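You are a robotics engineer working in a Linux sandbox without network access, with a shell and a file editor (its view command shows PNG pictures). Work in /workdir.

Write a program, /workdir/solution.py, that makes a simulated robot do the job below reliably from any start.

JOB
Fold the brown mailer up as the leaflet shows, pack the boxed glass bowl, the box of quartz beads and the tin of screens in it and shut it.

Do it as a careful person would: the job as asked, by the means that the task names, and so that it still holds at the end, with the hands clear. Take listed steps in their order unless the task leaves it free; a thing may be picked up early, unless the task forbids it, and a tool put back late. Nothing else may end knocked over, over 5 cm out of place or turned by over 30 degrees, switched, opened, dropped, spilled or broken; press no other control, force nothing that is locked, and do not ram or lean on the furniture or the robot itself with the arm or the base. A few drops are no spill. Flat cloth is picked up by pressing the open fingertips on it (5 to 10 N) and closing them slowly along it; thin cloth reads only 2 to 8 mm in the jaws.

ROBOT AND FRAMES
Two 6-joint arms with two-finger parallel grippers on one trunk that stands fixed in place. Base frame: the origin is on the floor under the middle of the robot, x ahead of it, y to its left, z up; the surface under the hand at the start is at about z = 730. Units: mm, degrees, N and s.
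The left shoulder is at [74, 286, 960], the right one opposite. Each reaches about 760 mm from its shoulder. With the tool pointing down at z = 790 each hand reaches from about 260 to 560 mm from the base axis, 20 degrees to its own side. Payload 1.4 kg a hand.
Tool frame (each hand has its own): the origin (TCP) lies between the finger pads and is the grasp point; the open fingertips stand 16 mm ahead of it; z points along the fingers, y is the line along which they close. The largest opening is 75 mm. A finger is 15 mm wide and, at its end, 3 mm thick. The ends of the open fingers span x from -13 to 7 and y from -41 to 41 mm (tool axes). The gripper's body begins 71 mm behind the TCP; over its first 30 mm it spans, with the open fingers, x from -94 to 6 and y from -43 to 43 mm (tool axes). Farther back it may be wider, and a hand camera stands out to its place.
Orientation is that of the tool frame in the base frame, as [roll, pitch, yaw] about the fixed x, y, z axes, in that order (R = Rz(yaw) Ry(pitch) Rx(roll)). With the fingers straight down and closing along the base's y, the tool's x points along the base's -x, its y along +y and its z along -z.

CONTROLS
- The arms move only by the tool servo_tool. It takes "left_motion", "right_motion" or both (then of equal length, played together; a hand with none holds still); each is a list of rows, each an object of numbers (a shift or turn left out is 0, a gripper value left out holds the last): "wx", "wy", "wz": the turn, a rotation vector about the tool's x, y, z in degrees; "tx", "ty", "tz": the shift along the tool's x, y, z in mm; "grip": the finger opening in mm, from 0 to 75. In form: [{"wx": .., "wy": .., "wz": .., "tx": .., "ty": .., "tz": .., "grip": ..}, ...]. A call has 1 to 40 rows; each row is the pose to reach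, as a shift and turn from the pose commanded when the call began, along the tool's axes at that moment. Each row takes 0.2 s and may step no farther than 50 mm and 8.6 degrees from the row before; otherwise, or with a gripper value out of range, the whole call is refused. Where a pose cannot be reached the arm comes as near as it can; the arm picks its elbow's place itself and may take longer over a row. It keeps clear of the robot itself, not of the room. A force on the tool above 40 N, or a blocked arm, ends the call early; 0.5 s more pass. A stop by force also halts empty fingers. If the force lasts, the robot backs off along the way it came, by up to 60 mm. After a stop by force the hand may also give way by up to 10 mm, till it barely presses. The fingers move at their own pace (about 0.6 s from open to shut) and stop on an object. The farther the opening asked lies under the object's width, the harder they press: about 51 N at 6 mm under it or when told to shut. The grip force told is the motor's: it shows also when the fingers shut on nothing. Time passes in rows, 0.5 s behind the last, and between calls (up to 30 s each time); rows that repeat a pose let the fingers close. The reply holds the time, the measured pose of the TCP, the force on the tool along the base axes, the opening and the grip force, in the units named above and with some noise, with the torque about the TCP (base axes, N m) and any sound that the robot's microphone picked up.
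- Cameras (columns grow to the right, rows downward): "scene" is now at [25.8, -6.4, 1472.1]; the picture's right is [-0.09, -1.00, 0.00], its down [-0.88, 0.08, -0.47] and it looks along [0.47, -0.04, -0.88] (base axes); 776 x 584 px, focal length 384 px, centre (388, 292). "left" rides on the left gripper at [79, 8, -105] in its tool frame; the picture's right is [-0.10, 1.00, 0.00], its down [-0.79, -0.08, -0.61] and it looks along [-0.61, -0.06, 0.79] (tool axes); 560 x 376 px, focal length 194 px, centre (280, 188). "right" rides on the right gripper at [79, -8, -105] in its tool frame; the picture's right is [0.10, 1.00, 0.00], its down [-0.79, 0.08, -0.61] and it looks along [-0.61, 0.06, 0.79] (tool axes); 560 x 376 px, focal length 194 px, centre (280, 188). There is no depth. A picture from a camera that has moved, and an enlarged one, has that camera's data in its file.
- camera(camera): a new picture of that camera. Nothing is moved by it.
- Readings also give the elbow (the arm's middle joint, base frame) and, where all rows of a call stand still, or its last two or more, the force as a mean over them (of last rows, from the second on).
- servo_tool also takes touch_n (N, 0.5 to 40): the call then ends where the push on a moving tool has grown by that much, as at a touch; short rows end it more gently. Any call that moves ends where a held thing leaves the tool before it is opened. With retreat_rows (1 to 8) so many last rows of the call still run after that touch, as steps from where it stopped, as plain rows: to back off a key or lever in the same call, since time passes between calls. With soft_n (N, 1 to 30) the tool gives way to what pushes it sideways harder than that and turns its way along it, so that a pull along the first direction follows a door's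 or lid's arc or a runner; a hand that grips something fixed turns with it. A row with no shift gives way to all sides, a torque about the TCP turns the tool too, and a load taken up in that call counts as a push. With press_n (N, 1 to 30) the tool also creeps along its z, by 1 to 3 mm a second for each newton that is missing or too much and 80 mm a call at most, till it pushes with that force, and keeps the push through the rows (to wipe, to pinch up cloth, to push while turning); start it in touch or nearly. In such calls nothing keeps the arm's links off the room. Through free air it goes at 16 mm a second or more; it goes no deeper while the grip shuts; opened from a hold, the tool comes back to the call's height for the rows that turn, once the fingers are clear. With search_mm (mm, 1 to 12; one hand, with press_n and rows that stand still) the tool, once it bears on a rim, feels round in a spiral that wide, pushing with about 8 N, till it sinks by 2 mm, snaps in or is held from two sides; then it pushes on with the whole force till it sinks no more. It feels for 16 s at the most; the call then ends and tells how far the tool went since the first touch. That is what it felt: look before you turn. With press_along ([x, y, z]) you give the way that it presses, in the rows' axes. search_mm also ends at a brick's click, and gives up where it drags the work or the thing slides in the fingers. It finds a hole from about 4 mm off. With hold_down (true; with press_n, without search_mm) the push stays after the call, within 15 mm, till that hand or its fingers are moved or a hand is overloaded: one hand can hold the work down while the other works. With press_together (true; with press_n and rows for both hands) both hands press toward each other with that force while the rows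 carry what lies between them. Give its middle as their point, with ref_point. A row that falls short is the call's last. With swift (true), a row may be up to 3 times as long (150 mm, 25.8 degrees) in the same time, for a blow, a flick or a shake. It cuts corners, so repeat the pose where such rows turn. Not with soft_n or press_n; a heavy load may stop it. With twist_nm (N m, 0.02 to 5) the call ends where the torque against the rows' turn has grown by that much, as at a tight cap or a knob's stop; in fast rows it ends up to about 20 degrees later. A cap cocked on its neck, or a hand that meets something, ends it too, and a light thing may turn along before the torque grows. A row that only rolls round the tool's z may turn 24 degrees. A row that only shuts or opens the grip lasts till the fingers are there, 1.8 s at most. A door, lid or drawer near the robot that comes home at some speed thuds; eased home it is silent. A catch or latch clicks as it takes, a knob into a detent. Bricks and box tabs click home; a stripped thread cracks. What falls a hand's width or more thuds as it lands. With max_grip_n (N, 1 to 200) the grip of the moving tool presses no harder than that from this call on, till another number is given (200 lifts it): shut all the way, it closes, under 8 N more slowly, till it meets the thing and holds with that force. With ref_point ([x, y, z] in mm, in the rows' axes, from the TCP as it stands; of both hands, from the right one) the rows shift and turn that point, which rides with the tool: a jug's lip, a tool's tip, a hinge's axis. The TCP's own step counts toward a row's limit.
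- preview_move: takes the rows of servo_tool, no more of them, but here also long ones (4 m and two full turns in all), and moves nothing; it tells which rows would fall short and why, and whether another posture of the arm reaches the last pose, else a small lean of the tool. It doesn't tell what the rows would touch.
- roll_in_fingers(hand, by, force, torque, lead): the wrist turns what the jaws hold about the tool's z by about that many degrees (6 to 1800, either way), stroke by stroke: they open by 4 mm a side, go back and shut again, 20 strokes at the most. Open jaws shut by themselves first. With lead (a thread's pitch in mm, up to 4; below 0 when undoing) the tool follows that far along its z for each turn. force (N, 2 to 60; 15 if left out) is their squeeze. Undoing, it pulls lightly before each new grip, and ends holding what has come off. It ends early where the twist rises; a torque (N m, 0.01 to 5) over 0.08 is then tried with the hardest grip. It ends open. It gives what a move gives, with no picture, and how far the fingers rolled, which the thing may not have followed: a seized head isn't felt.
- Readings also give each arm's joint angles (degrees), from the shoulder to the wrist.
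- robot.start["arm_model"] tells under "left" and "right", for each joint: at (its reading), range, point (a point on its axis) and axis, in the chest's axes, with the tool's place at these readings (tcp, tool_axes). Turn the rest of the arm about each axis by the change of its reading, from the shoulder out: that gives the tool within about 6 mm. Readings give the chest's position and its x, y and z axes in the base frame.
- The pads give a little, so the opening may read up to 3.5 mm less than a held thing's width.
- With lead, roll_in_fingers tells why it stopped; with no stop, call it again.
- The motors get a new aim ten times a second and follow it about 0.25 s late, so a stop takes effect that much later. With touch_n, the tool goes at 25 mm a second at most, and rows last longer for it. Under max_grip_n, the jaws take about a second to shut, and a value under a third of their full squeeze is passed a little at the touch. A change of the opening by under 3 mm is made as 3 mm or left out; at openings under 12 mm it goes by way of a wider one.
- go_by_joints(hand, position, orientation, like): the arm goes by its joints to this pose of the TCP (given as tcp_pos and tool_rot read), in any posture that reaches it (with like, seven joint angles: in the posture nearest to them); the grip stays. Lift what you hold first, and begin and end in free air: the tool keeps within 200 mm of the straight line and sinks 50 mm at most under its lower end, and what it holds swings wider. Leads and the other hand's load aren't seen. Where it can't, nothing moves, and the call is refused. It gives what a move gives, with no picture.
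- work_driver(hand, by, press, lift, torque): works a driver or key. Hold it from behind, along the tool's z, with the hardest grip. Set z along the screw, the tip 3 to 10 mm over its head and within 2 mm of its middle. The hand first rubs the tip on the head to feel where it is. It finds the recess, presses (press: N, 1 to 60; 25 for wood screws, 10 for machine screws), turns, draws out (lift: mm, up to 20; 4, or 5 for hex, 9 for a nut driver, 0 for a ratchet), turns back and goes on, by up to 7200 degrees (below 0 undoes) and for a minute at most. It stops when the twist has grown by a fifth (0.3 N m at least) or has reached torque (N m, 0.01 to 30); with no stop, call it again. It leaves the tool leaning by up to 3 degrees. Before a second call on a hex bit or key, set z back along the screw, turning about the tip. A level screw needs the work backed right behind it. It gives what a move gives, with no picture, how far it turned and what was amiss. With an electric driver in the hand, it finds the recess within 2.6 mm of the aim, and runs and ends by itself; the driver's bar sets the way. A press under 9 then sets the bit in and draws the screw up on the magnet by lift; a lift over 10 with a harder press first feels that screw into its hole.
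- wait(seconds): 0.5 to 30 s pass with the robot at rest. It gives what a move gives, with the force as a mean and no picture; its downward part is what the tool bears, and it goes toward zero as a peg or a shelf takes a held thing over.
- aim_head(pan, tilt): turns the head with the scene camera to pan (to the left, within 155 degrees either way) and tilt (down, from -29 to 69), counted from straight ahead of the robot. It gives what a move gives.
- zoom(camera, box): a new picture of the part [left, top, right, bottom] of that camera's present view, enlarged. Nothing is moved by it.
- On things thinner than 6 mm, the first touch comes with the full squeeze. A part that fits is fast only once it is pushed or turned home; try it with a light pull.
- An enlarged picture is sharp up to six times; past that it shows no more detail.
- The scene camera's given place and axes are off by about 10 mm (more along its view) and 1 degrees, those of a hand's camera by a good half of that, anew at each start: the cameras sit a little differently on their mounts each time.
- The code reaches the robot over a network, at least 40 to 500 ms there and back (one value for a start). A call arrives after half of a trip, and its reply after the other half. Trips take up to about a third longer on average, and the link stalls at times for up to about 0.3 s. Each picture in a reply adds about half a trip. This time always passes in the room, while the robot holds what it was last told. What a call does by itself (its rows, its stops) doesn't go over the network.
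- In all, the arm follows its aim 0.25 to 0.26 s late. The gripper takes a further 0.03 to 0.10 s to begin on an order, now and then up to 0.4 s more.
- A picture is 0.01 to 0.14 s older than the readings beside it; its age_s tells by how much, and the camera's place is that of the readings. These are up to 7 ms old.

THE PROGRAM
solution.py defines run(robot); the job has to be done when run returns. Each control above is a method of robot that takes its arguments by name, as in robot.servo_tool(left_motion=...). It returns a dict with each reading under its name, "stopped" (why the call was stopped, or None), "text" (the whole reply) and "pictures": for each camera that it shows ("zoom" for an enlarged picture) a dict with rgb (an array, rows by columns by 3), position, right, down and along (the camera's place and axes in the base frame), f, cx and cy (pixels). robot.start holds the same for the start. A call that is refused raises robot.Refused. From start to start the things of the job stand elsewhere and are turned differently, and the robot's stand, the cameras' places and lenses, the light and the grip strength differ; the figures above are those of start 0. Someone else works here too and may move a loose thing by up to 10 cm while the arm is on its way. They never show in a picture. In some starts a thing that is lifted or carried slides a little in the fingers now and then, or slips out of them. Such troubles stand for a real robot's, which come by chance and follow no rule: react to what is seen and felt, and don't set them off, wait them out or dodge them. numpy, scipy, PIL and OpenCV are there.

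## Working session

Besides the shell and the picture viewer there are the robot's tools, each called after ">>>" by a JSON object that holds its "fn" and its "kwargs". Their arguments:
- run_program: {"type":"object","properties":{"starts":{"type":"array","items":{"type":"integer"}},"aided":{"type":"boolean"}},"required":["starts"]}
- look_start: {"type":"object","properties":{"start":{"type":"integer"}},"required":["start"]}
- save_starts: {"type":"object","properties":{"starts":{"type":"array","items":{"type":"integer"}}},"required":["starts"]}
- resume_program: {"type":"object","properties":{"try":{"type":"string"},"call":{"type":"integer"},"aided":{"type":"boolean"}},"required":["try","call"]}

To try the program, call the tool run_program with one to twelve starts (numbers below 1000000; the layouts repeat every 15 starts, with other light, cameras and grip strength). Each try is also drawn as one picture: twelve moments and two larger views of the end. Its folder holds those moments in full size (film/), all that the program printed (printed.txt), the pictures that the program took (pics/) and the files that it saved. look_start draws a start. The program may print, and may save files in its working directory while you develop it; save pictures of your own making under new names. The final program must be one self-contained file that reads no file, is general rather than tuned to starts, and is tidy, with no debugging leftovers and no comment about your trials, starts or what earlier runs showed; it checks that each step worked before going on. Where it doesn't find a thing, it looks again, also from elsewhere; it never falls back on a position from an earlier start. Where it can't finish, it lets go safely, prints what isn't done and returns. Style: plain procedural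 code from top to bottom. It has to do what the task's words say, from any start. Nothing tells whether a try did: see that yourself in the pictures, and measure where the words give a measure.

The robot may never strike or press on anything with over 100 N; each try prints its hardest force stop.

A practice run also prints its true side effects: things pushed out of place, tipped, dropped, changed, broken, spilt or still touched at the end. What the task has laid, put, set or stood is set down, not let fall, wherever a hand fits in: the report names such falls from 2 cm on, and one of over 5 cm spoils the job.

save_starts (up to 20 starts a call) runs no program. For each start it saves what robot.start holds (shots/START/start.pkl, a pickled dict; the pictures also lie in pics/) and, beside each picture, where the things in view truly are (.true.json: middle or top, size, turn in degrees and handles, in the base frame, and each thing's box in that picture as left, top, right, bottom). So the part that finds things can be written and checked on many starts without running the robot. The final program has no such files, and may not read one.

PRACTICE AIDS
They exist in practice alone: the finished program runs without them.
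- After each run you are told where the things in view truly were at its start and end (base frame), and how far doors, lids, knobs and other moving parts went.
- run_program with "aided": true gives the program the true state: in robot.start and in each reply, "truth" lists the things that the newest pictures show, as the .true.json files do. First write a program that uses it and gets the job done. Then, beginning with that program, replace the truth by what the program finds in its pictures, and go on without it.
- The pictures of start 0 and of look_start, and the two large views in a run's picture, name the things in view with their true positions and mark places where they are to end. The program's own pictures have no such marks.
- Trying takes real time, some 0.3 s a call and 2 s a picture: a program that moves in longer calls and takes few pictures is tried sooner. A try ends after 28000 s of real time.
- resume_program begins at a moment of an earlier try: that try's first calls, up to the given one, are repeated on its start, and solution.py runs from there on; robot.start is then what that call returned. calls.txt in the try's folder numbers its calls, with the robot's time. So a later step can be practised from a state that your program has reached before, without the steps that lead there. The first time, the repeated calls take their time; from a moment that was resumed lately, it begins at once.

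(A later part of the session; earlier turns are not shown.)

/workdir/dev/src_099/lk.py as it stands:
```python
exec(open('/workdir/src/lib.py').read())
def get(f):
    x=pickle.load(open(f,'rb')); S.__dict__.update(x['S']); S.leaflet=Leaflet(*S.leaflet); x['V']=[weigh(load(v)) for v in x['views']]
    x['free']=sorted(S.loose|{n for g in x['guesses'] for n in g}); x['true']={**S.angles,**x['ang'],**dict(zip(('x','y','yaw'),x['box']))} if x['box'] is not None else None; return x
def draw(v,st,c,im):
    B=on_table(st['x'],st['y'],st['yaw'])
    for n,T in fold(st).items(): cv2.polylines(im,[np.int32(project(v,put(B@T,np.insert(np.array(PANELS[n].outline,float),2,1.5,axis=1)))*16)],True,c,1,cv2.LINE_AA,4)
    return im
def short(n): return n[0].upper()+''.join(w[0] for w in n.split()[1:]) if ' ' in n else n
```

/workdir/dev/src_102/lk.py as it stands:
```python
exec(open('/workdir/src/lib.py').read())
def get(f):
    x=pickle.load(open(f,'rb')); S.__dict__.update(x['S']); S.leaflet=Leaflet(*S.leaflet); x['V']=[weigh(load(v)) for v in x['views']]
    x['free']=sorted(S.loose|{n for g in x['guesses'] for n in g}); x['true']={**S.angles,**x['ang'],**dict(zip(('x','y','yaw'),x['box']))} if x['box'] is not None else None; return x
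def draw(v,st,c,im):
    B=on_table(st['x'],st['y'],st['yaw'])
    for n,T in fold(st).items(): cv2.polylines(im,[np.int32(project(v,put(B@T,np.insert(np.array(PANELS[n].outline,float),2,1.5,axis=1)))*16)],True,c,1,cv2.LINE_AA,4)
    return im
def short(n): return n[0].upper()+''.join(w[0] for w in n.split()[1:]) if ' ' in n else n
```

>>> {"fn": "resume_program", "kwargs": {"try": "103_start100", "call": 303, "aided": true}}

```text
start 100: the program ran to its end; ended at 780 s after 5 calls; force stops 0; side effects: spares mailer lid is still touched; spares mailer left dust is still touched; spares mailer right inner is still touched; picture: runs/105_start100/film.png
truly, at the start (base frame, mm): brown mailer middle [417.0, 142.0, 731.0], turned -74.0 degrees; boxed glass bowl middle [483.0, -265.0, 742.0], turned 2.0 degrees; brown mailer inside top [421.0, 143.0, 733.0], turned -74.0 degrees; box of quartz beads middle [467.0, -162.0, 739.0], turned -78.0 degrees; tin of screens middle [392.0, -131.0, 739.0], turned 7.0 degrees; brown mailer front wall middle [328.0, 117.0, 731.0], turned to 0.0 degrees (shut 90.0, open 0.0); brown mailer left front ear middle [296.0, 235.0, 731.0], turned to -0.0 degrees (shut 90.0, open 0.0); brown mailer right front ear middle [362.0, 0.0, 731.0], turned to -0.0 degrees (shut 90.0, open 0.0); brown mailer left outer wall middle [382.0, 267.0, 731.0], turned to 0.0 degrees (shut 90.0, open 0.0); brown mailer right outer wall middle [452.0, 17.0, 731.0], turned to 0.0 degrees (shut 90.0, open 0.0); brown mailer left wall top middle [372.0, 301.0, 731.0], turned to 0.0 degrees (shut 90.0, open 0.0); brown mailer back wall middle [507.0, 168.0, 731.0], turned to -0.0 degrees (shut 90.0, open 0.0); brown mailer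 right wall top middle [462.0, -16.0, 731.0], turned to 0.0 degrees (shut 90.0, open 0.0); brown mailer left inner wall middle [363.0, 334.0, 731.0], turned to 0.0 degrees (shut 90.0, open 0.0); brown mailer left back ear middle [472.0, 285.0, 731.0], turned to 0.0 degrees (shut 90.0, open 0.0); brown mailer right inner wall middle [471.0, -49.0, 731.0], turned to 0.0 degrees (shut 90.0, open 0.0)
truly, at the end (base frame, mm): brown mailer middle [399.0, 121.0, 731.0], turned -93.0 degrees; boxed glass bowl middle [483.0, -265.0, 742.0], turned 2.0 degrees; brown mailer inside top [403.0, 121.0, 733.0], turned -93.0 degrees; box of quartz beads middle [394.0, -375.0, 739.0], turned 180.0 degrees; tin of screens middle [366.0, -266.0, 739.0], turned 81.0 degrees; brown mailer left lid wing middle [462.0, 229.0, 855.0], turned to 3.0 degrees (shut 90.0, open 0.0); brown mailer right inner wall middle [389.0, -75.0, 755.0], turned to 0.2 degrees (shut 90.0, open 0.0); brown mailer right wall top middle [390.0, -42.0, 746.0], turned to 1.1 degrees (shut 90.0, open 0.0); brown mailer lid middle [458.0, 118.0, 854.0], turned to 3.0 degrees (shut 90.0, open 0.0); brown mailer tuck flap middle [453.0, 118.0, 942.0], turned to -0.3 degrees (shut 90.0, open 0.0); brown mailer right outer wall middle [392.0, -8.0, 739.0], turned to 12.9 degrees (shut 90.0, open 0.0); brown mailer left back ear middle [439.0, 219.0, 762.0], turned to 80.3 degrees (shut 90.0, open 0.0); brown mailer right back ear middle [428.0, 20.0, 762.0], turned to 80.1 degrees (shut 90.0, open 0.0); brown mailer right front ear middle [359.0, 28.0, 763.0], turned to 89.9 degrees (shut 90.0, open 0.0); brown mailer back wall middle [460.0, 118.0, 763.0], turned to 89.8 degrees (shut 90.0, open 0.0); brown mailer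 left front ear middle [369.0, 219.0, 763.0], turned to 87.4 degrees (shut 90.0, open 0.0)
truly, parts that move: brown mailer front wall turns from 90 (shut) to 0 (open) degrees: 0 at the start, 0 to 146.8 on the way, 87.5 at the end; brown mailer left front ear turns from 90 (shut) to 0 (open) degrees: -0 at the start, -27.9 to 150.6 on the way, 87.4 at the end; brown mailer right front ear turns from 90 (shut) to 0 (open) degrees: -0 at the start, -27.9 to 154.6 on the way, 89.9 at the end; brown mailer left outer wall turns from 90 (shut) to 0 (open) degrees: 0 at the start, 0 to 36.1 on the way, 13.5 at the end; brown mailer right outer wall turns from 90 (shut) to 0 (open) degrees: 0 at the start, 0 to 34.7 on the way, 12.9 at the end; brown mailer left wall top turns from 90 (shut) to 0 (open) degrees: 0 at the start, -0.2 to 0.2 on the way, -0.2 at the end; brown mailer back wall turns from 90 (shut) to 0 (open) degrees: -0 at the start, -0 to 132.2 on the way, 89.8 at the end; brown mailer right wall top turns from 90 (shut) to 0 (open) degrees: 0 at the start, 0 to 1.4 on the way, 1.1 at the end
389.0, -75.0, 756.0], 'pivot': [390.0, -45.0, 748.0], 'now': 0.2}
{'name': 'brown mailer right wall top', 'centre': [390.0, -42.0, 747.0], 'pivot': [391.0, -38.0, 746.0], 'now': 1.1}
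{'name': 'brown mailer lid', 'centre': [458.0, 118.0, 854.0], 'pivot': [461.0, 118.0, 794.0], 'now': 3.1}
{'name': 'brown mailer tuck flap', 'centre': [453.0, 118.0, 942.0], 'pivot': [455.0, 118.0, 914.0], 'now': -0.3}
{'name': 'brown mailer right outer wall', 'centre': [392.0, -8.0, 739.0], 'pivot': [394.0, 23.0, 731.0], 'now': 13.3}
{'name': 'brown mailer left back ear', 'centre': [439.0, 219.0, 762.0], 'pivot': [465.0, 213.0, 764.0], 'now': 80.3}
{'name': 'brown mailer right back ear', 'centre': [428.0, 20.0, 762.0], 'pivot': [455.0, 23.0, 764.0], 'now': 80.1}
{'name': 'brown mailer right front ear', 'centre': [359.0, 28.0, 763.0], 'pivot': [331.0, 30.0, 764.0], 'now': 89.9}
{'name': 'brown mailer back wall', 'centre': [460.0, 118.0, 763.0], 'pivot': [460.0, 118.0, 731.0], 'now': 89.8}
{'name': 'brown mailer left front ear', 'centre': [369.0, 219.0, 763.0], 'pivot': [341.0, 219.0, 764.0], 'now': 87.4}
{'name': 'brown mailer', 'centre': [399.0, 121.0, 731.0], 'yaw': -93.0, 'tilt': 0}
{'name': 'brown mailer inside', 'yaw': -93.0}
{'name': 'brown mailer left lid wing', 'centre': [462.0, 228.0, 855.0], 'pivot': [462.0, 205.0, 853.0], 'now': 2.9}
{'name': 'brown mailer right inner wall', 'centre': [389.0, -75.0, 756.0], 'pivot': [390.0, -45.0, 748.0], 'now': 0.2}
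{'name': 'brown mailer right wall top', 'centre': [390.0, -42.0, 747.0], 'pivot': [390.0, -38.0, 746.0], 'now': 1.1}
{'name': 'brown mailer lid', 'centre': [458.0, 118.0, 854.0], 'pivot': [461.0, 118.0, 794.0], 'now': 3.1}
{'name': 'brown mailer tuck flap', 'centre': [453.0, 118.0, 942.0], 'pivot': [455.0, 118.0, 914.0], 'now': -0.3}
{'name': 'brown mailer right outer wall', 'centre': [392.0, -8.0, 739.0], 'pivot': [394.0, 23.0, 731.0], 'now': 13.3}
{'name': 'brown mailer left back ear', 'centre': [439.0, 219.0, 762.0], 'pivot': [465.0, 213.0, 764.0], 'now': 80.3}
{'name': 'brown mailer right back ear', 'centre': [428.0, 20.0, 762.0], 'pivot': [455.0, 23.0, 764.0], 'now': 80.1}
{'name': 'brown mailer right front ear', 'centre': [359.0, 28.0, 763.0], 'pivot': [331.0, 30.0, 764.0], 'now': 89.9}
{'name': 'brown mailer back wall', 'centre': [460.0, 118.0, 763.0], 'pivot': [460.0, 118.0, 731.0], 'now': 89.8}
{'name': 'brown mailer left front ear', 'centre': [369.0, 219.0, 763.0], 'pivot': [341.0, 219.0, 764.0], 'now': 87.4}
```

```bash
cd /workdir; head -3 runs/105_start100/printed.txt | cut -c1-1200; ls runs/105_start100/pics; cat dev/sheet.py
```

```text
{'left_tcp_pos': [461.8, 214.3, 891.6], 'left_tool_rot': [-174.6, -42.1, -93.0], 'left_ft_force': [3.7, 6.1, 6.0], 'left_torque': [-0.43, 0.12, -0.23], 'left_width': 2.3, 'left_gripper_force': 49.8, 'left_joint angles': [-8.5, 36.5, 0.0, 94.1, 52.6, 47.7, 79.4], 'left_elbow': [234.8, 325.8, 1172.0], 'right_tcp_pos': [394.2, -115.3, 771.3], 'right_tool_rot': [132.6, 17.3, -161.6], 'right_ft_force': [0.7, -8.4, 3.0], 'right_torque': [0.07, 0.0, 0.01], 'right_width': 0.0, 'right_gripper_force': 38.5, 'right_joint angles': [10.6, 44.2, 0.0, 106.5, 20.5, 40.8, -11.5], 'right_elbow': [260.9, -262.8, 1148.8]}
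{'name': 'brown mailer', 'centre': [399.0, 121.0, 731.0], 'yaw': -93.0, 'tilt': 0}
{'name': 'brown mailer inside', 'yaw': -93.0}
356_scene.json
356_scene.png
357_right.json
357_right.png
358_left.json
358_left.png
359_zoom.json
359_zoom.png
360_zoom.json
360_zoom.png
import sys
from PIL import Image,ImageDraw
d=sys.argv[1]; names=sys.argv[2:]; tiles=[]
for n in names:
    im=Image.open(f'{d}/pics/{n}.png').convert('RGB'); w,h=im.size
    im=im.resize((480,int(480*h/w))); ImageDraw.Draw(im).text((4,4),n,fill=(255,255,0)); tiles.append(im)
H=max(t.size[1] for t in tiles); S=Image.new('RGB',(480*4,H*((len(tiles)+3)//4)))
for i,t in enumerate(tiles): S.paste(t,(480*(i%4),H*(i//4)))
S.save('pics/sheet.png')
```

View /workdir/runs/105_start100/pics/359_zoom.png

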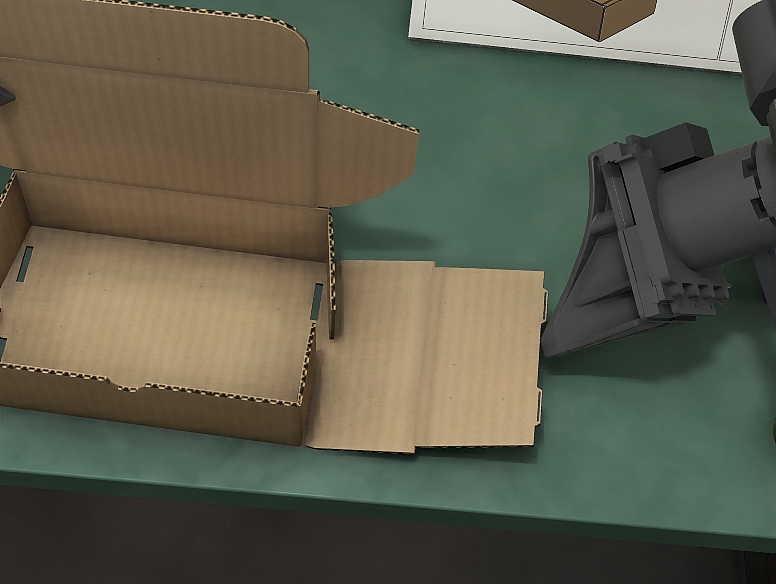

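View /workdir/runs/105_start100/pics/357_right.png

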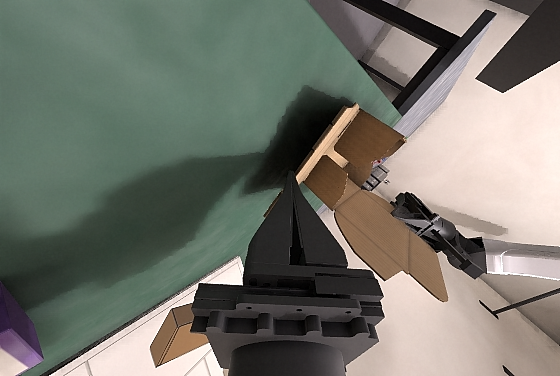

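View /workdir/runs/105_start100/pics/360_zoom.png

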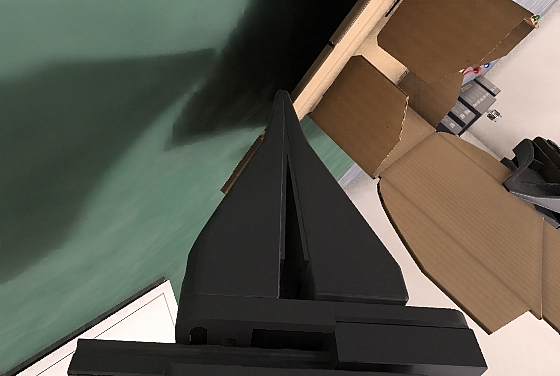

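```bash
cd /workdir; cat src/30_arm.py | sed -n 1,85p; cat src/55_calib.py; cat src/lib.py; grep -h "roll_side_wall" runs/099_start*/log.txt | grep " r " | head -50
```

```text
# ---------------------------------------------------------------------------------------------- the arms

UP = vec(0, 0, 1)
TIP = vec(0, 0, 16)
ARM_BASE = {'left': vec(60, 300, 960), 'right': vec(60, -300, 960)}
UPPER_ARM, FOREARM, FOREARM_BEND = 264, np.hypot(245, 60), np.degrees(np.arctan2(60, 245))
JOINT_LOW, JOINT_HIGH = vec(-140, -88, 26, -88, -88, -118), vec(140, 118, 175, 88, 88, 118)
UNREAD_GIVE = vec(0, .03, .06, .36, 1.15, 0)  # degrees per N m that the joint readings miss
GIVE = np.degrees(1 / vec(270, 300, 300, 18, 14.4, 10.8)) + UNREAD_GIVE
Arm = namedtuple('Arm', 'tool axes pivots')


def joints_of(hand, T):
    """The six joint angles that put the tool at T; the elbow angle drops under its limit where T is too far."""
    x, z = T[:3, 0], T[:3, 2]
    wrist = T[:3, 3] - 166.3 * z - 44 * x - ARM_BASE[hand]
    swing = np.degrees(np.arctan2(wrist[1], wrist[0]))
    out, across = heading(swing), heading(swing + 90)
    link = unit(z - across * (z @ across))
    rise = cross(link, across)
    span = wrist - 74 * link - 20 * out
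    distance = np.linalg.norm(span)
    bend = np.arccos(np.clip((distance ** 2 - UPPER_ARM ** 2 - FOREARM ** 2) / (2 * UPPER_ARM * FOREARM), -1, 1))
    shoulder = np.degrees(np.arctan2(span @ out, span[2])
                          - np.arctan2(FOREARM * np.sin(bend), UPPER_ARM + FOREARM * np.cos(bend)))
    elbow = np.degrees(bend) + FOREARM_BEND - max(0, distance - UPPER_ARM - FOREARM) / 2
    pitch = wrap(np.degrees(np.arctan2(link @ out, link[2])) - shoulder - max(elbow, FOREARM_BEND))
    return vec(swing, shoulder, elbow, pitch, np.degrees(np.arcsin(z @ across)),
               np.degrees(np.arctan2(-x @ cross(z, rise), -x @ rise)))


def arm_at(hand, q):
    """The tool's pose and the joints' axes at these joint angles."""
    out, across = heading(q[0]), heading(q[0] + 90)
    upper, fore, link = (sind(a) * out + cosd(a) * UP for a in (q[1], q[1] + q[2] - FOREARM_BEND, sum(q[1:4])))
    shoulder = ARM_BASE[hand] + 20 * out
    elbow = shoulder + UPPER_ARM * upper
    knuckle = elbow + FOREARM * fore
    wrist = knuckle + 74 * link
    rise = cross(link, across)
    z = cosd(q[4]) * link + sind(q[4]) * across
    x = -cosd(q[5]) * rise - sind(q[5]) * cross(z, rise)
    return Arm(rigid(np.array([x, cross(z, x), z]).T, wrist + 166.3 * z + 44 * x),
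               np.array([UP, across, across, across, rise, z]),
               np.array([ARM_BASE[hand], shoulder, elbow, knuckle, wrist, wrist]))


def joint_room(q):
    return np.minimum(q - JOINT_LOW, JOINT_HIGH - q).min()


def torques(arm, point, force):
    return (np.cross(point - arm.pivots, force) * arm.axes).sum(axis=1) / 1000


def sag(arm):
    """How far the wrist's joints hang beyond their readings under the hand's weight."""
    return UNREAD_GIVE * (torques(arm, put(arm.tool, (-36, 0, -96)), -6.87 * UP)
                          + torques(arm, arm.pivots[4], -3.92 * UP) * (1, 1, 1, 1, 0, 0)
                          + torques(arm, arm.pivots[3:5].mean(axis=0), -4.61 * UP) * (1, 1, 1, 1, 0, 0)
                          + torques(arm, arm.pivots[2:4].mean(axis=0), -9.61 * UP) * (1, 1, 1, 0, 0, 0)
                          + torques(arm, arm.pivots[1:3].mean(axis=0), -14.4 * UP) * (1, 1, 0, 0, 0, 0))


def true_arm(hand, q):
    """Where the arm truly is when its joints read q. S.error holds joint, base and camera mount offsets."""
    error = S.error[hand]
    arm = arm_at(hand, q + error[:6] + sag(arm_at(hand, q)))
    base = nudge(error[6:12], ARM_BASE[hand])
    return Arm(base @ arm.tool, arm.axes, put(base, arm.pivots))


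def read_joints(hand):
    R = Rotation.from_euler('xyz', S.reply[hand + '_tool_rot'], degrees=True).as_matrix()
    return joints_of(hand, rigid(R, S.reply[hand + '_tcp_pos']))


def jaws(hand):
    return S.reply[hand + '_width']


def squeeze(hand):
    return S.reply[hand + '_gripper_force']


# ---------------------------------------------------------------------------------------------- calibration

USUAL_ERROR = vec(0, .1, .25, 0, 0, 0, 0, 0, -1.3, 0, -1, 0, 0, 0, 0, 0, 0, 0)
ERROR_SPREAD = vec(.4, .45, .45, 2, 1.6, 2.5, 6, 3, 2, .3, .4, .2, 3.5, 4, 6, .5, .5, .5)
SEEN_TIP = vec(5.5, 0, 16)  # the point of the shut fingers that stands highest in the hand's picture


def tip_pixel(views):
    """Where the shut fingertips end in a hand's pictures, or None if they never stood before card."""
    u, v = project(views[0], SEEN_TIP, views[0].mount).astype(int)
    warmth = np.max([view.rgb[..., 0] - view.rgb[..., 2] for view in views], axis=0)[v - 35:v + 35, u - 25:u + 25]
    warmth = cv2.resize(warmth, None, fx=8, fy=8, interpolation=cv2.INTER_CUBIC)
    behind, finger = np.median(warmth[:80]), np.percentile(warmth[-80:], 10)
    patch = largest_patch(warmth < (behind + finger) / 2)
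    top = patch.any(axis=1).argmax()
    if behind - finger < 15 or not 100 < top < 460:
        return None
    return vec(u - 25 + (np.nonzero(patch[top + 8:top + 32])[1].mean() + .5) / 8 - .5, v - 35 + top / 8 - .5)


def fit_errors():
    """Fits both arms' errors, and the head camera's place beside them, to the hands' pictures of the blank."""
    tips = {hand: tip_pixel(views) if len(views) > 3 else None for hand, views in S.views.items()}
    middle = S.box[:3, 3]

    def world_change(values):
        return nudge(vec(values[0], values[1], 0, 0, 0, values[2]), middle)

    @functools.lru_cache(16)
    def hand_misses(hand, values):
        error = S.error[hand] = vec(*values[3:])
        misses = []
        for view in S.views[hand]:
            tool = true_arm(hand, view.joints).tool
            change = world_change(values) @ view.camera @ inverse(tool @ view.mount @ nudge(error[12:]))
            misses += [put(change, put(tool, TIP)) - put(tool, TIP), 5 * rotation_vector(change[:3, :3])]
        if tips[hand] is not None:
            view = S.views[hand][0]
            misses.append((project(view, SEEN_TIP, view.mount @ nudge(error[12:])) - tips[hand]) * (2, 1.5))
        misses = np.concatenate(misses + [[0]])
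        return np.r_[(error - USUAL_ERROR) / ERROR_SPREAD * .6, misses / np.sqrt((1 + np.hypot(1, misses)) / 2)]

    def all_misses(values):
        return np.r_[values[:3] / (40, 40, 3), hand_misses('left', tuple(values[:21])),
                     hand_misses('right', (*values[:3], *values[21:]))]

    values = least_squares(all_misses, np.r_[0, 0, 0, S.error['left'], S.error['right']], method='lm', ftol=1e-4).x
    S.error = {'left': values[3:21], 'right': values[21:]}
    change = world_change(values)
    for view in S.views['left'] + S.views['right']:
        view.camera = change @ view.camera
    S.scene_error, S.box = change @ S.scene_error, change @ S.box
    S.table = put(change, np.insert(S.table, 2, 0, axis=1))[:, :2]
    S.leaflet = Leaflet(change @ S.leaflet.frame, S.leaflet.width)
    S.items = {name: place_of(change @ on_table(*place)) for name, place in S.items.items()}


def viewpoints(hand, lowest):
    """Poses, with their joint angles, from which the hand's camera sees much of the blank."""
    random = np.random.default_rng(len(S.views[hand]))
    tree, others, view = obstacle_tree(), present_balls(OTHER[hand]), S.start_view[hand]
    found = []
    for _ in range(4000):
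        point = vec(*random.uniform((-200, -330), (200, 200)), lowest + random.uniform(0, 70))
        p = pose(lean(random.uniform(0, 360), random.uniform(0, 55), random.uniform(0, 360)), point)
        if joint_room(joints_of(hand, S.box @ p.frame)) < 12:
            continue
        camera = p.frame @ view.mount
        pixels = project(view, OUTLINE, camera)
        seen = (np.abs(pixels - view.centre) < view.centre - 15).all(axis=1)
        seen &= (pixels[:, 1] < view.centre[1] + np.abs(pixels[:, 0] - view.centre[0]) - 40)
        seen &= np.linalg.norm(OUTLINE - camera[:3, 3], axis=1) < lowest + 350
        q = joints_for(hand, p)
        if seen.sum() > 210 and spare_room(hand, q, 0, tree, others).min() > lowest / 6:
            found.append((p, q))
        if len(found) == 40:
            break
    return found


def view_blank(hand, count, lowest):
    """Adds pictures of the flat blank from postures as unlike each other as can be."""
    choices, goal = viewpoints(hand, lowest), len(S.views[hand]) + count
    for _ in range(3):
        taken, tour = [view.joints for view in S.views[hand]], []
        while choices and len(taken) < goal:
            distances = cdist([q for _, q in choices], taken or [read_joints(hand)]).min(axis=1)
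            tour.append(choices.pop(distances.argmax() if taken else distances.argmin()))
            taken.append(tour[-1][1])
        while tour:
            travel(hand, tour.pop(cdist([q for _, q in tour], [read_joints(hand)]).argmin())[0])
            view = hand_view(hand)
            view.camera = camera_from_blank(view)
            if view.camera is not None:
                S.views[hand].append(view)
    if not S.views[hand]:
        raise Trouble(f"the {hand} hand's camera does not find the blank")
    fit_errors()


def survey():
    """Finds the table, the leaflet and the flat blank, and sets the head camera right by the blank."""
    for hand in HANDS:
        swing(hand, [read_joints(hand), joints_of(hand, parked(hand))], 0)
        renew_aim(hand)
    for pan, tilt in ((4, 58), (16, 54), (-8, 62)):
        call('aim_head', pan=pan, tilt=tilt)
        try:
            S.scene_error = np.eye(4)
            view = scene_view()
            S.box = find_blank(view)
            close = close_view(put(S.box, OUTLINE * 1.15))
            camera = camera_from_blank(close, (20, 12, 6, 4, 4))
            if camera is None:
                continue
            S.scene_error = camera @ inverse(close.given)
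            view.camera = S.scene_error @ view.given
            S.table = find_table(view)
            S.leaflet = find_leaflet(view)
            return
        except Trouble:
            continue
    raise Trouble('the flat mailer and its leaflet were not found')


def calibrate(count):
    for hand in HANDS:
        if not S.views[hand]:
            view_blank(hand, 1, 130)
        view_blank(hand, count, 35)
        stand_by(hand)


import glob,time,pickle,json,sys
for f in sorted(glob.glob('/workdir/src/[1-8]*.py')): exec(compile(open(f).read(),f,'exec'))
np.set_printoptions(precision=1,suppress=True,linewidth=200)
def load(d):
    raw={**d['raw'],'rgb':cv2.imdecode(d['raw']['rgb'],1)}; v=develop(raw,d['camera']); v.joints,v.mount,v.raw=d['joints'],d['mount'],raw; return v
def show(ims,cols=3,w=520):
    ims=[cv2.resize(np.ascontiguousarray(i),(w,int(w*.72)),interpolation=cv2.INTER_AREA) for i in ims]; ims+=[ims[0]*0]*(-len(ims)%cols)
    cv2.imwrite('/tmp/a.png',np.vstack([np.hstack(ims[i:i+cols]) for i in range(0,len(ims),cols)])[...,::-1])
313 roll_side_wall:1546 r [ -10 -217   21] e [-2 -3  0] F [-7 -4  3] w0.0/39 Ro=14 box[452 118   3] 
314 roll_side_wall:1547 r [ -28 -105  117] e [-1  2 -2] F [-1 -1 -2] w9.9/0 Ro=83 Rbe=89 Rt=5 Ri=4 box[451 122   3] 
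315 roll_side_wall:1549 r [-28 -71  26] e [3 3 4] F [-5 -4  4] w28.9/1 Ro=90 Rt=99 Ri=52 box[452 120   4] 
276 roll_side_wall:1546 r [ -10 -218   20] e [ 0 -3  1] F [ 0 -4  2] w0.0/39  
277 roll_side_wall:1547 r [ -28 -105  117] e [-1  3  0] F [ 3  1 -3] w9.9/0 Ri=4 Rt=5 Rfe=89 Ro=84 Rbe=89 box[396 117   3] 
278 roll_side_wall:1549 r [-28 -71  26] e [2 3 5] F [-1  0  5] w32.1/2 Ri=48 Rt=98 Ro=89 box[398 116   4] 
301 roll_side_wall:1546 r [ -10 -218   20] e [-2 -4 -1] F [-3 -4  3] w0.0/46 Ro=15 
302 roll_side_wall:1547 r [ -28 -105  117] e [-1  2 -1] F [ 1 -1 -3] w9.9/0 Ri=4 Rt=4 Ro=84 Rbe=89 box[401 122  -4] 
303 roll_side_wall:1549 r [-28 -71  26] e [3 4 4] F [0 0 4] w32.2/1 Ri=49 Rt=98 Ro=89 box[402 121  -3] 
303 roll_side_wall:1546 r [ -10 -218   21] e [ 2 -2 -1] F [ 1 -2  3] w0.0/42  
304 roll_side_wall:1547 r [ -28 -105  117] e [-1  3  0] F [ 5  3 -2] w9.9/0 Rbe=89 Rfe=89 Ro=85 Rt=4 Ri=4 box[409 119   1] 
305 roll_side_wall:1549 r [-28 -71  26] e [3 3 3] F [0 1 4] w31.8/1 front=88 Ro=90 Rt=99 Ri=48 
367 roll_side_wall:1546 r [ -10 -218   18] e [-1 -6 -2] F [-3 -6  3] w0.0/38  
368 roll_side_wall:1547 r [ -28 -105  117] e [-1  2  0] F [-3 -3 -3] w10.0/0 Ri=4 Rt=4 Ro=84 Rbe=89 back=88 box[436 117   3] 
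369 roll_side_wall:1549 r [-28 -71  26] e [3 4 4] F [0 1 3] w32.4/1 Ri=49 Rfe=90 Rt=99 Ro=90 box[438 116   4] 
334 roll_side_wall:1546 r [ -10 -217   21] e [ 0 -5 -1] F [ 1 -3  3] w0.0/46 Ro=14 box[405 119   3] 
335 roll_side_wall:1547 r [ -28 -105  117] e [-1  2 -1] F [ 0  0 -2] w9.9/0 Ro=84 Rbe=89 Rt=4 Ri=4 box[404 122   3] 
336 roll_side_wall:1549 r [-28 -71  26] e [1 2 4] F [0 0 5] w29.8/1 Ro=90 Rt=99 Ri=50 box[404 119   4] 
276 roll_side_wall:1546 r [ -10 -218   19] e [-1 -1  1] F [-3 -3  3] w0.0/40  
277 roll_side_wall:1547 r [ -28 -105  117] e [-1  2 -1] F [ 1 -1 -2] w9.8/0 Ri=4 Rt=5 Ro=84 Rbe=89 Rfe=89 box[393 121   0] 
278 roll_side_wall:1549 r [-28 -71  26] e [3 4 4] F [0 0 4] w32.2/0 Ri=48 Rt=99 Ro=90 front=88 box[394 120   1] 
290 roll_side_wall:1546 r [ -10 -217   24] e [ 0 -5 -1] F [-1 -5  2] w0.0/39  box[411 118   5] 
291 roll_side_wall:1547 r [ -28 -105  117] e [ 0  3 -1] F [ 0 -1 -3] w10.0/0 Ri=7 Rt=8 Ro=81 Rbe=89 Lw=1 lid=4 box[411 121   5] 
292 roll_side_wall:1549 r [-28 -71  26] e [3 4 5] F [ 0 -1  4] w31.6/1 Ri=48 Rt=99 Ro=90 Lw=-0 box[412 118   6] 
287 roll_side_wall:1546 r [ -10 -217   22] e [-2 -4 -1] F [-5 -5  4] w0.0/42 Ro=15 
288 roll_side_wall:1547 r [ -28 -105  117] e [-1  2  0] F [ 1 -2 -4] w10.1/0 Ri=4 Rbe=89 Rt=4 Ro=84 Rfe=89 box[389 120   0] 
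289 roll_side_wall:1549 r [-28 -71  26] e [3 4 4] F [1 0 4] w32.0/0 Ri=48 Rt=99 Ro=90 front=88 box[391 119   1] 
312 roll_side_wall:1546 r [ -10 -218   18] e [-1 -4  0] F [ 1 -4  2] w0.0/39  
313 roll_side_wall:1547 r [ -28 -105  117] e [-1  2 -1] F [ 0 -1 -3] w10.1/0 Ro=84 Rt=5 Rbe=89 Ri=4 box[395 124   3] 
314 roll_side_wall:1549 r [-28 -71  26] e [2 2 4] F [-1  1  4] w32.4/1 Ro=90 Rt=99 Ri=47 box[395 123   5] 
276 roll_side_wall:1546 r [ -10 -217   21] e [-1 -3 -1] F [-1 -5  3] w0.0/37 Ro=15 
277 roll_side_wall:1547 r [ -28 -105  117] e [-1  1 -1] F [-1 -3 -3] w10.0/0 Ri=4 Rfe=89 Rt=4 Ro=84 Rbe=89 box[409 121   3] 
278 roll_side_wall:1549 r [-28 -71  26] e [3 3 5] F [-1  0  5] w32.2/1 Ri=48 Rt=99 Ro=90 front=87 box[411 119   4] 
267 roll_side_wall:1546 r [ -10 -217   21] e [ 0 -4 -1] F [-1 -4  2] w0.0/46  
268 roll_side_wall:1547 r [ -28 -105  117] e [-1  3 -2] F [-1 -1 -3] w9.8/0 Rfe=89 Ri=4 Rt=4 Ro=85 Rbe=89 Lw=1 box[412 119   4] 
269 roll_side_wall:1549 r [-28 -71  26] e [3 3 3] F [-1  0  4] w31.9/1 Rfe=92 Ri=49 Rt=99 Ro=90 front=86 box[413 118   5] 
```

```bash
cd /workdir; cat dev/off100.py; sed -n 1,70p src/50_survey.py; sed -n 155,186p src/50_survey.py; ls runs/103_start100/pics/*.png | xargs -n1 basename | tr '\n' ' '; cat runs/103_start100/pics/014_left.json
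```

```text
exec(open('/workdir/src/lk.py').read())
from PIL import Image
def pic(run,n):
    j=json.load(open(f'runs/{run}/pics/{n}.json')); j['rgb']=np.array(Image.open(f'runs/{run}/pics/{n}.png').convert('RGB'))
    for k in('position','right','down','along'): j[k]=np.array(j[k],float)
    return j
def arms_in(view): return np.zeros(view.card.shape,bool)
run='103_start100'
S.leaflet=Leaflet(on_table(628,-221,-2),420)
S.angles={n:0 for n in PANELS if n!='floor'}; S.angles.update({'front':88,'back':67,'left front ear':86,'left back ear':81,'right front ear':86,'right back ear':82,'left outer':16})
S.loose={'front','back','left front ear','left back ear','right front ear','right back ear','left outer'}
S.box=on_table(405,115,0); ims=[]
for n,g in (('294',angles_between('left outer',0,30)),('313',angles_between('right outer',0,30)),('332',angles_between('right outer',0,30)),('341',()),('401',1),('461',1),('521',1)):
    if n=='313': S.loose.add('right outer')
    if n in('313','332'): S.angles['right outer']=16
    if g==1:
        g=[side_angles('right', outer, roll) for outer in (16, *range(40, 91, 10)) for roll in range(0, 181, 20)]; S.angles.update(side_angles('right',89.5,180)); S.angles['back']=90
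    p=pic(run,n+'_zoom'); v=weigh(develop(p,given_camera(p)))
    free=sorted(S.loose|{k for x in g for k in x})
    st=fit_mailer([v],free,g); S.box=on_table(st['x'],st['y'],st['yaw']); S.angles.update({k:st[k] for k in free})
    print(n,place_of(S.box),*[f'{short(k)}={st[k]:.0f}' for k in free],round(misfit(v),2))
    ims.append(draw(v,st,(255,0,0),p['rgb'].copy()))
show(ims[:6],3,640)
# ---------------------------------------------------------------------------------------------- pictures

MAP_STEP, MAP_CORNER, MAP_SIZE = 3, vec(120, -720), (310, 500)
Leaflet = namedtuple('Leaflet', 'frame width')


def given_camera(picture):
    return rigid(np.array([picture['right'], picture['down'], picture['along']]).T, picture['position'])


def develop(picture, camera):
    """A picture with its colours balanced on the mat and sorted into card and mat."""
    rgb = cv2.GaussianBlur(picture['rgb'].astype('f4'), (0, 0), .8) + 4
    red, blue = np.log(rgb[..., 0] / rgb[..., 1]), np.log(rgb[..., 2] / rgb[..., 1])
    green = (red < -.12) & (red > -.42) & (blue < -.02) & (blue > -.35)
    if green.mean() > .01:
        red_cast, blue_cast = np.median(red[green]) + .23, np.median(blue[green]) + .14
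        rgb = rgb / np.exp([red_cast, 0, blue_cast]).astype('f4')
        red, blue = red - red_cast, blue - blue_cast
    return SimpleNamespace(rgb=rgb, red=red, blue=blue, camera=camera, given=given_camera(picture), f=picture['f'],
                           centre=vec(picture['cx'], picture['cy']) - .5,
                           card=((red > .08) & (blue < -.12) & (blue > -.62)).astype('f4'),
                           mat=((red < -.12) & (red > -.45) & (blue < 0)).astype('f4'))


def project(view, points, camera=None):
    camera = view.camera if camera is None else camera
    local = (np.asarray(points, float) - camera[:3, 3]) @ camera[:3, :3]
    return local[..., :2] / np.maximum(local[..., 2:], 1) * view.f + view.centre


def back_project(view, pixels, z):
    rays = np.insert((np.asarray(pixels, float) - view.centre) / view.f, 2, 1, axis=-1) @ view.camera[:3, :3].T
    return view.camera[:3, 3] + rays * (z - view.camera[2, 3]) / rays[..., 2:]


def sample(image, pixels, outside=0):
    return map_coordinates(image, [pixels[..., 1], pixels[..., 0]], order=1, cval=outside)


def scene_view():
    picture = call('camera', camera='scene')['pictures']['scene']
    S.overview = develop(picture, S.scene_error @ given_camera(picture))
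    return S.overview


def close_view(points):
    """An enlarged picture of the head camera that holds these points."""
    pixels = project(S.overview, points, S.scene_error @ S.overview.given)
    size = vec(*S.overview.card.shape[::-1])
    span = size * np.clip((np.ptp(pixels, axis=0) / size).max(), 1 / 6, 1)
    corner = np.clip((pixels.min(axis=0) + pixels.max(axis=0) - span) / 2, 0, size - span)
    picture = call('zoom', camera='scene', box=[*map(float, corner), *map(float, corner + span)])['pictures']['zoom']
    return develop(picture, S.scene_error @ given_camera(picture))


def hand_picture(hand, picture):
    view = develop(picture, None)
    view.joints = read_joints(hand)
    view.mount = inverse(arm_at(hand, view.joints).tool) @ view.given
    view.camera = true_arm(hand, view.joints).tool @ view.mount @ nudge(S.error[hand][12:])
    return view


def hand_view(hand):
    wait(.5)
    return hand_picture(hand, call('camera', camera=hand)['pictures'][hand])


def table_map(view, image):


def camera_from_blank(view, reaches=(14, 9, 6, 3, 3)):
    """The camera's pose as the flat blank's outline tells it, or None where too little of that is seen."""
    points, outward = put(S.box, OUTLINE), OUTLINE_NORMALS @ S.box[:3, :3].T
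    along = np.cross(outward, UP)

    def agreement(camera):
        inside, outside = project(view, points - 6 * outward, camera), project(view, points + 6 * outward, camera)
        return (sample(view.card, inside) * sample(view.mat, outside)).sum()

    camera = max((view.camera @ rigid(rotation(turn)) for turn in itertools.product((0, -3, 3, -6, 6), repeat=3)),
                 key=agreement)
    middle = points.mean(axis=0)
    for reach in reaches:
        pixels, normals = picture_normals(view, points, along, outward, camera)
        offsets, found = card_ends(view, pixels, normals, reach)
        found &= (points - camera[:3, 3]) @ camera[:3, 2] > 20
        if found.sum() < 60:
            return None
        targets = (pixels + offsets[:, None] * normals)[found]

        def misses(change):
            seen = project(view, points[found], nudge(change, middle) @ camera)
            return np.r_[((seen - targets) * normals[found]).sum(axis=1), change * .01]

        fit = least_squares(misses, np.zeros(6), loss='cauchy', f_scale=reach / 6)
        camera = nudge(fit.x, middle) @ camera
    good = np.abs(fit.fun[:-6]) < 1 + view.f / 1500
    return camera if good.sum() > 110 and good.mean() > .7 else None


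000_left.png 000_right.png 000_scene.png 008_scene.png 009_zoom.png 010_zoom.png 014_left.png 018_left.png 022_left.png 026_left.png 030_left.png 034_left.png 038_left.png 044_right.png 048_right.png 052_right.png 056_right.png 059_right.png 064_right.png 068_right.png 071_zoom.png 073_zoom.png 074_zoom.png 075_zoom.png 080_right.png 095_zoom.png 096_zoom.png 097_zoom.png 100_right.png 115_zoom.png 117_zoom.png 118_zoom.png 122_left.png 125_left.png 129_left.png 132_left.png 136_left.png 141_right.png 144_right.png 148_right.png 151_right.png 155_right.png 192_zoom.png 198_zoom.png 215_zoom.png 232_zoom.png 254_zoom.png 276_zoom.png 294_zoom.png 313_zoom.png 332_zoom.png 341_zoom.png 401_zoom.png 461_zoom.png 521_zoom.png {"position": [378.3, 403.9, 1019.5], "right": [0.9747, -0.2072, 0.0839], "down": [-0.214, -0.7551, 0.6197], "along": [-0.0651, -0.622, -0.7803], "f": 194.1, "cx": 280.0, "cy": 188.0, "age_s": 0.039}
```

```bash
cd /workdir; sed -n 1,58p src/60_look.py; sed -n 225,303p src/70_steps.py; cat src/lk.py; awk '$4=="zoom"||$4=="camera"{printf "%s:%s ",$1,$4}' runs/103_start100/calls.txt
```

```text
# ---------------------------------------------------------------------------------------------- watching the mailer

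def cut_edges():
    """For each panel, points on the middle of its cut edges and their normals."""
    edges = {}
    for name, panel in PANELS.items():
        points, normals = border(panel.outline, 4)
        free = depth_in_blank(points + normals * .6) < 0
        edges[name] = np.insert(points[free], 2, CARD / 2, axis=1), np.insert(normals[free], 2, 0, axis=1)
    return edges


CUT_EDGES = cut_edges()
PANEL_SOLIDS = {name: np.array([(*p, z) for z in (0, CARD) for p in panel.outline]) for name, panel in PANELS.items()}
PANEL_BOUNDS = np.array([(np.min(p.outline, axis=0), np.max(p.outline, axis=0)) for p in PANELS.values()])
DEGREES_PER_MM = {'back': .35, 'lid': .45, 'left outer': .6, 'right outer': .6}


def arms_in(view):
    mask = np.zeros(view.card.shape, 'u1')
    for hand in HANDS:
        balls = present_balls(hand)
        depths = (balls[:, :3] - view.camera[:3, 3]) @ view.camera[:3, 2]
        for pixel, depth, radius in zip(project(view, balls[:, :3]), depths, balls[:, 3]):
            if depth > 45 and np.abs(pixel).max() < 5000:
                cv2.circle(mask, (int(pixel[0]), int(pixel[1])), int((radius * 1.15 + 3) * view.f / depth), 1, -1)
    return mask > 0


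def leaflet_in(view):
    """The pixels that have the leaflet, with its brown drawings, behind them."""
    mask, half = np.zeros(view.card.shape, 'u1'), S.leaflet.width / 2
    corners = put(S.leaflet.frame, [(0, half, 0), (0, -half, 0), (193, -half, 265), (193, half, 265)])
    if ((corners - view.camera[:3, 3]) @ view.camera[:3, 2]).min() > 50:
        cv2.fillConvexPoly(mask, np.int32(project(view, corners)), 1)
    return mask > 0


def weigh(view):
    """Adds to a view how much each pixel speaks for card, and for one of its dark, fluted cut edges."""
    view.scale = np.linalg.norm(S.box[:3, 3] - view.camera[:3, 3]) / view.f
    brightness = view.rgb[..., 0]
    evidence = np.clip((view.red + .02) / .1, -1, 1)
    evidence[(view.red > -.12) & ((view.blue > -.1) | (view.blue < -.7))] = -.3
    on_leaflet = leaflet_in(view)
    evidence[on_leaflet] = np.minimum(evidence[on_leaflet], 0)
    view.open = ~arms_in(view)
    view.evidence = evidence * np.where(view.open | (view.card + view.mat > 0), 1, 0).astype('f4')
    kernel = np.ones((2 * round(3 / view.scale) + 1,) * 2, 'u1')
    around = cv2.morphologyEx(brightness, cv2.MORPH_CLOSE, kernel)
    speckle = np.sqrt(np.abs(cv2.cornerMinEigenVal(np.log(brightness), 2 * round(1.5 / view.scale) + 1))) / view.scale
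    fluted = np.clip((1 - brightness / around) / .3, 0, 1) + np.clip((speckle - .07) / .4, 0, .5)
    fluted *= cv2.blur(view.card, kernel.shape) > .3
    view.fluted = (cv2.GaussianBlur(fluted, (0, 0), 1 / view.scale) - .15) * view.open
    return view


def silhouette(view, frames):


def break_back_crease():
    """Leaves the lid off the table, so that a finger fits under it."""
    holds = [fingertip((20, y, CARD), -118, 45, -85) for y in (44, 15, -15, -45)]
    hold = next((p for p in holds if joint_room(ideal_joints('right', p, S.box)) > 7), BLANK_HOLD)
    hold_down('right', hold, 12)
    go('right', pushing(hold, *-2 * WING_PUSH - 12 * UP), step=6)
    travel('left', pad_push(0, 7, 40))
    broken = any(prise_lid(force) for force in (6.2, 6.6, 7, 7.4))
    lift_off('right', hold)
    if not broken:
        raise Trouble('the finger slipped off the lid')
    S.angles['back'] = 7


def raise_back_wall():
    def push(a):
        force = WING_PUSH * ramp(a, 30, 6, 60, 3, 135, 1.3) - UP * ramp(a, 90, 0, 135, 1.3)
        return pushing(wing_push(a, 0, -15), *force)

    if S.angles['back'] < 5:
        break_back_crease()
    start = max(6, S.angles['back'] - 9)
    hold_down('right', BLANK_HOLD, 12)
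    travel('left', shifted(wing_push(start, 14, -12), (10, 40, 25)))
    go('left', wing_push(start, 14, -12), step=12)
    go('left', push(start), step=5)
    go('left', *map(push, np.arange(start + 3, 135, 4)), step=10)
    wait(9)
    go('left', *[wing_push(a, 0, -15) for a in range(130, 60, -10)], shifted(wing_push(70, 5), (10, 70, 20)))
    S.angles['back'] = 80
    lift_off('right', BLANK_HOLD)


def break_front_crease():
    """Holds the front wall flat and tips the rest of the mailer over it, so that the wall then stands off the table."""
    def tipping(a):
        return lid_grip(ramp(a, 0, 84, 40, 70), 0, tipped=turn_about(vec(-61.5, 0, CARD / 2), (0, -a, 0)))

    carry(working_place(FOLDING_PLACE, apron=50), take_lid(76), 84)
    look()
    hold = fingertip((-73, -10, CARD), -125, 45, -110)
    hold_down('right', hold, 12)
    go('left', *[pushing(tipping(a), *rotation((0, -a, 0)) @ (-1, 0, 2.5)) for a in np.linspace(3, 50, 14)], step=7)
    wait(7)
    go('left', tipping(40), tipping(32), tipping(26), step=9)
    lift_off('right', hold, 12)
    go('right', shifted(hold, (-30, -70, 72)))
    go('left', tipping(16), tipping(8), tipping(0), step=9)
    leave_lid(82)
    S.angles['front'] = 18


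def raise_front_wall():
    start = S.angles['front']

    def push(a, gap=0, rise=0):
        lap = ramp(a, 20, min(20, 63 * sind(start) - 5), 90, 11)
        under_edge = on_panel('front', {'front': a}, (-124.3, -62)) + (-2.5 - gap, 0, rise - lap)
        on_face = on_panel('front', {'front': a}, (-111, -62), 1.5 + gap)
        point = under_edge + (on_face - under_edge) * ramp(a, 90, 0, 120, 1)
        return pose(lean(-118, 34, -85), point, tip=vec(7, 0, 16))

    def pressing(a):
        return pushing(push(a), ramp(a, 20, 3, 45, 4, 90, 4, 130, 3, 146, 4), 0,
                       ramp(a, 20, 1.5, 90, 0, 130, -4, 146, -12))

    hold = fingertip((7, -9, CARD), 124, 28, 150)
    travel('right', push(start, 12, 70))
    hold_down('left', hold, 13)
    go('right', push(start, 12, 20), push(start, 12))
    go('right', *map(pressing, np.r_[np.arange(start, 130, 6), 132, 135, 138, 141, 144, 147, 150]), step=4)
    wait(11)
    go('right', *map(push, range(140, 70, -10)), push(75, 10), shifted(push(75, 10), (0, -30, 50)), step=12)
    S.angles['front'] = 85
    stand_by('right')
    lift_off('left', hold)

exec(open('/workdir/src/lib.py').read())
def get(f):
    x=pickle.load(open(f,'rb')); S.__dict__.update(x['S']); S.leaflet=Leaflet(*S.leaflet); x['V']=[weigh(load(v)) for v in x['views']]
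    x['free']=sorted(S.loose|{n for g in x['guesses'] for n in g}); x['true']={**S.angles,**x['ang'],**dict(zip(('x','y','yaw'),x['box']))} if x['box'] is not None else None; return x
def draw(v,st,c,im):
    B=on_table(st['x'],st['y'],st['yaw'])
    for n,T in fold(st).items(): cv2.polylines(im,[np.int32(project(v,put(B@T,np.insert(np.array(PANELS[n].outline,float),2,1.5,axis=1)))*16)],True,c,1,cv2.LINE_AA,4)
    return im
def short(n): return n[0].upper()+''.join(w[0] for w in n.split()[1:]) if ' ' in n else n
6:camera 7:zoom 8:zoom 11:camera 14:camera 17:camera 20:camera 23:camera 26:camera 29:camera 33:camera 36:camera 39:camera 42:camera 45:camera 48:camera 51:camera 53:zoom 55:zoom 56:zoom 57:zoom 60:camera 72:zoom 73:zoom 74:zoom 77:camera 89:zoom 91:zoom 92:zoom 95:camera 98:camera 101:camera 104:camera 107:camera 111:camera 114:camera 117:camera 120:camera 123:camera 155:zoom 160:zoom 175:zoom 190:zoom 210:zoom 230:zoom 247:zoom 265:zoom 282:zoom 291:zoom 348:zoom 405:zoom 462:zoom 
```

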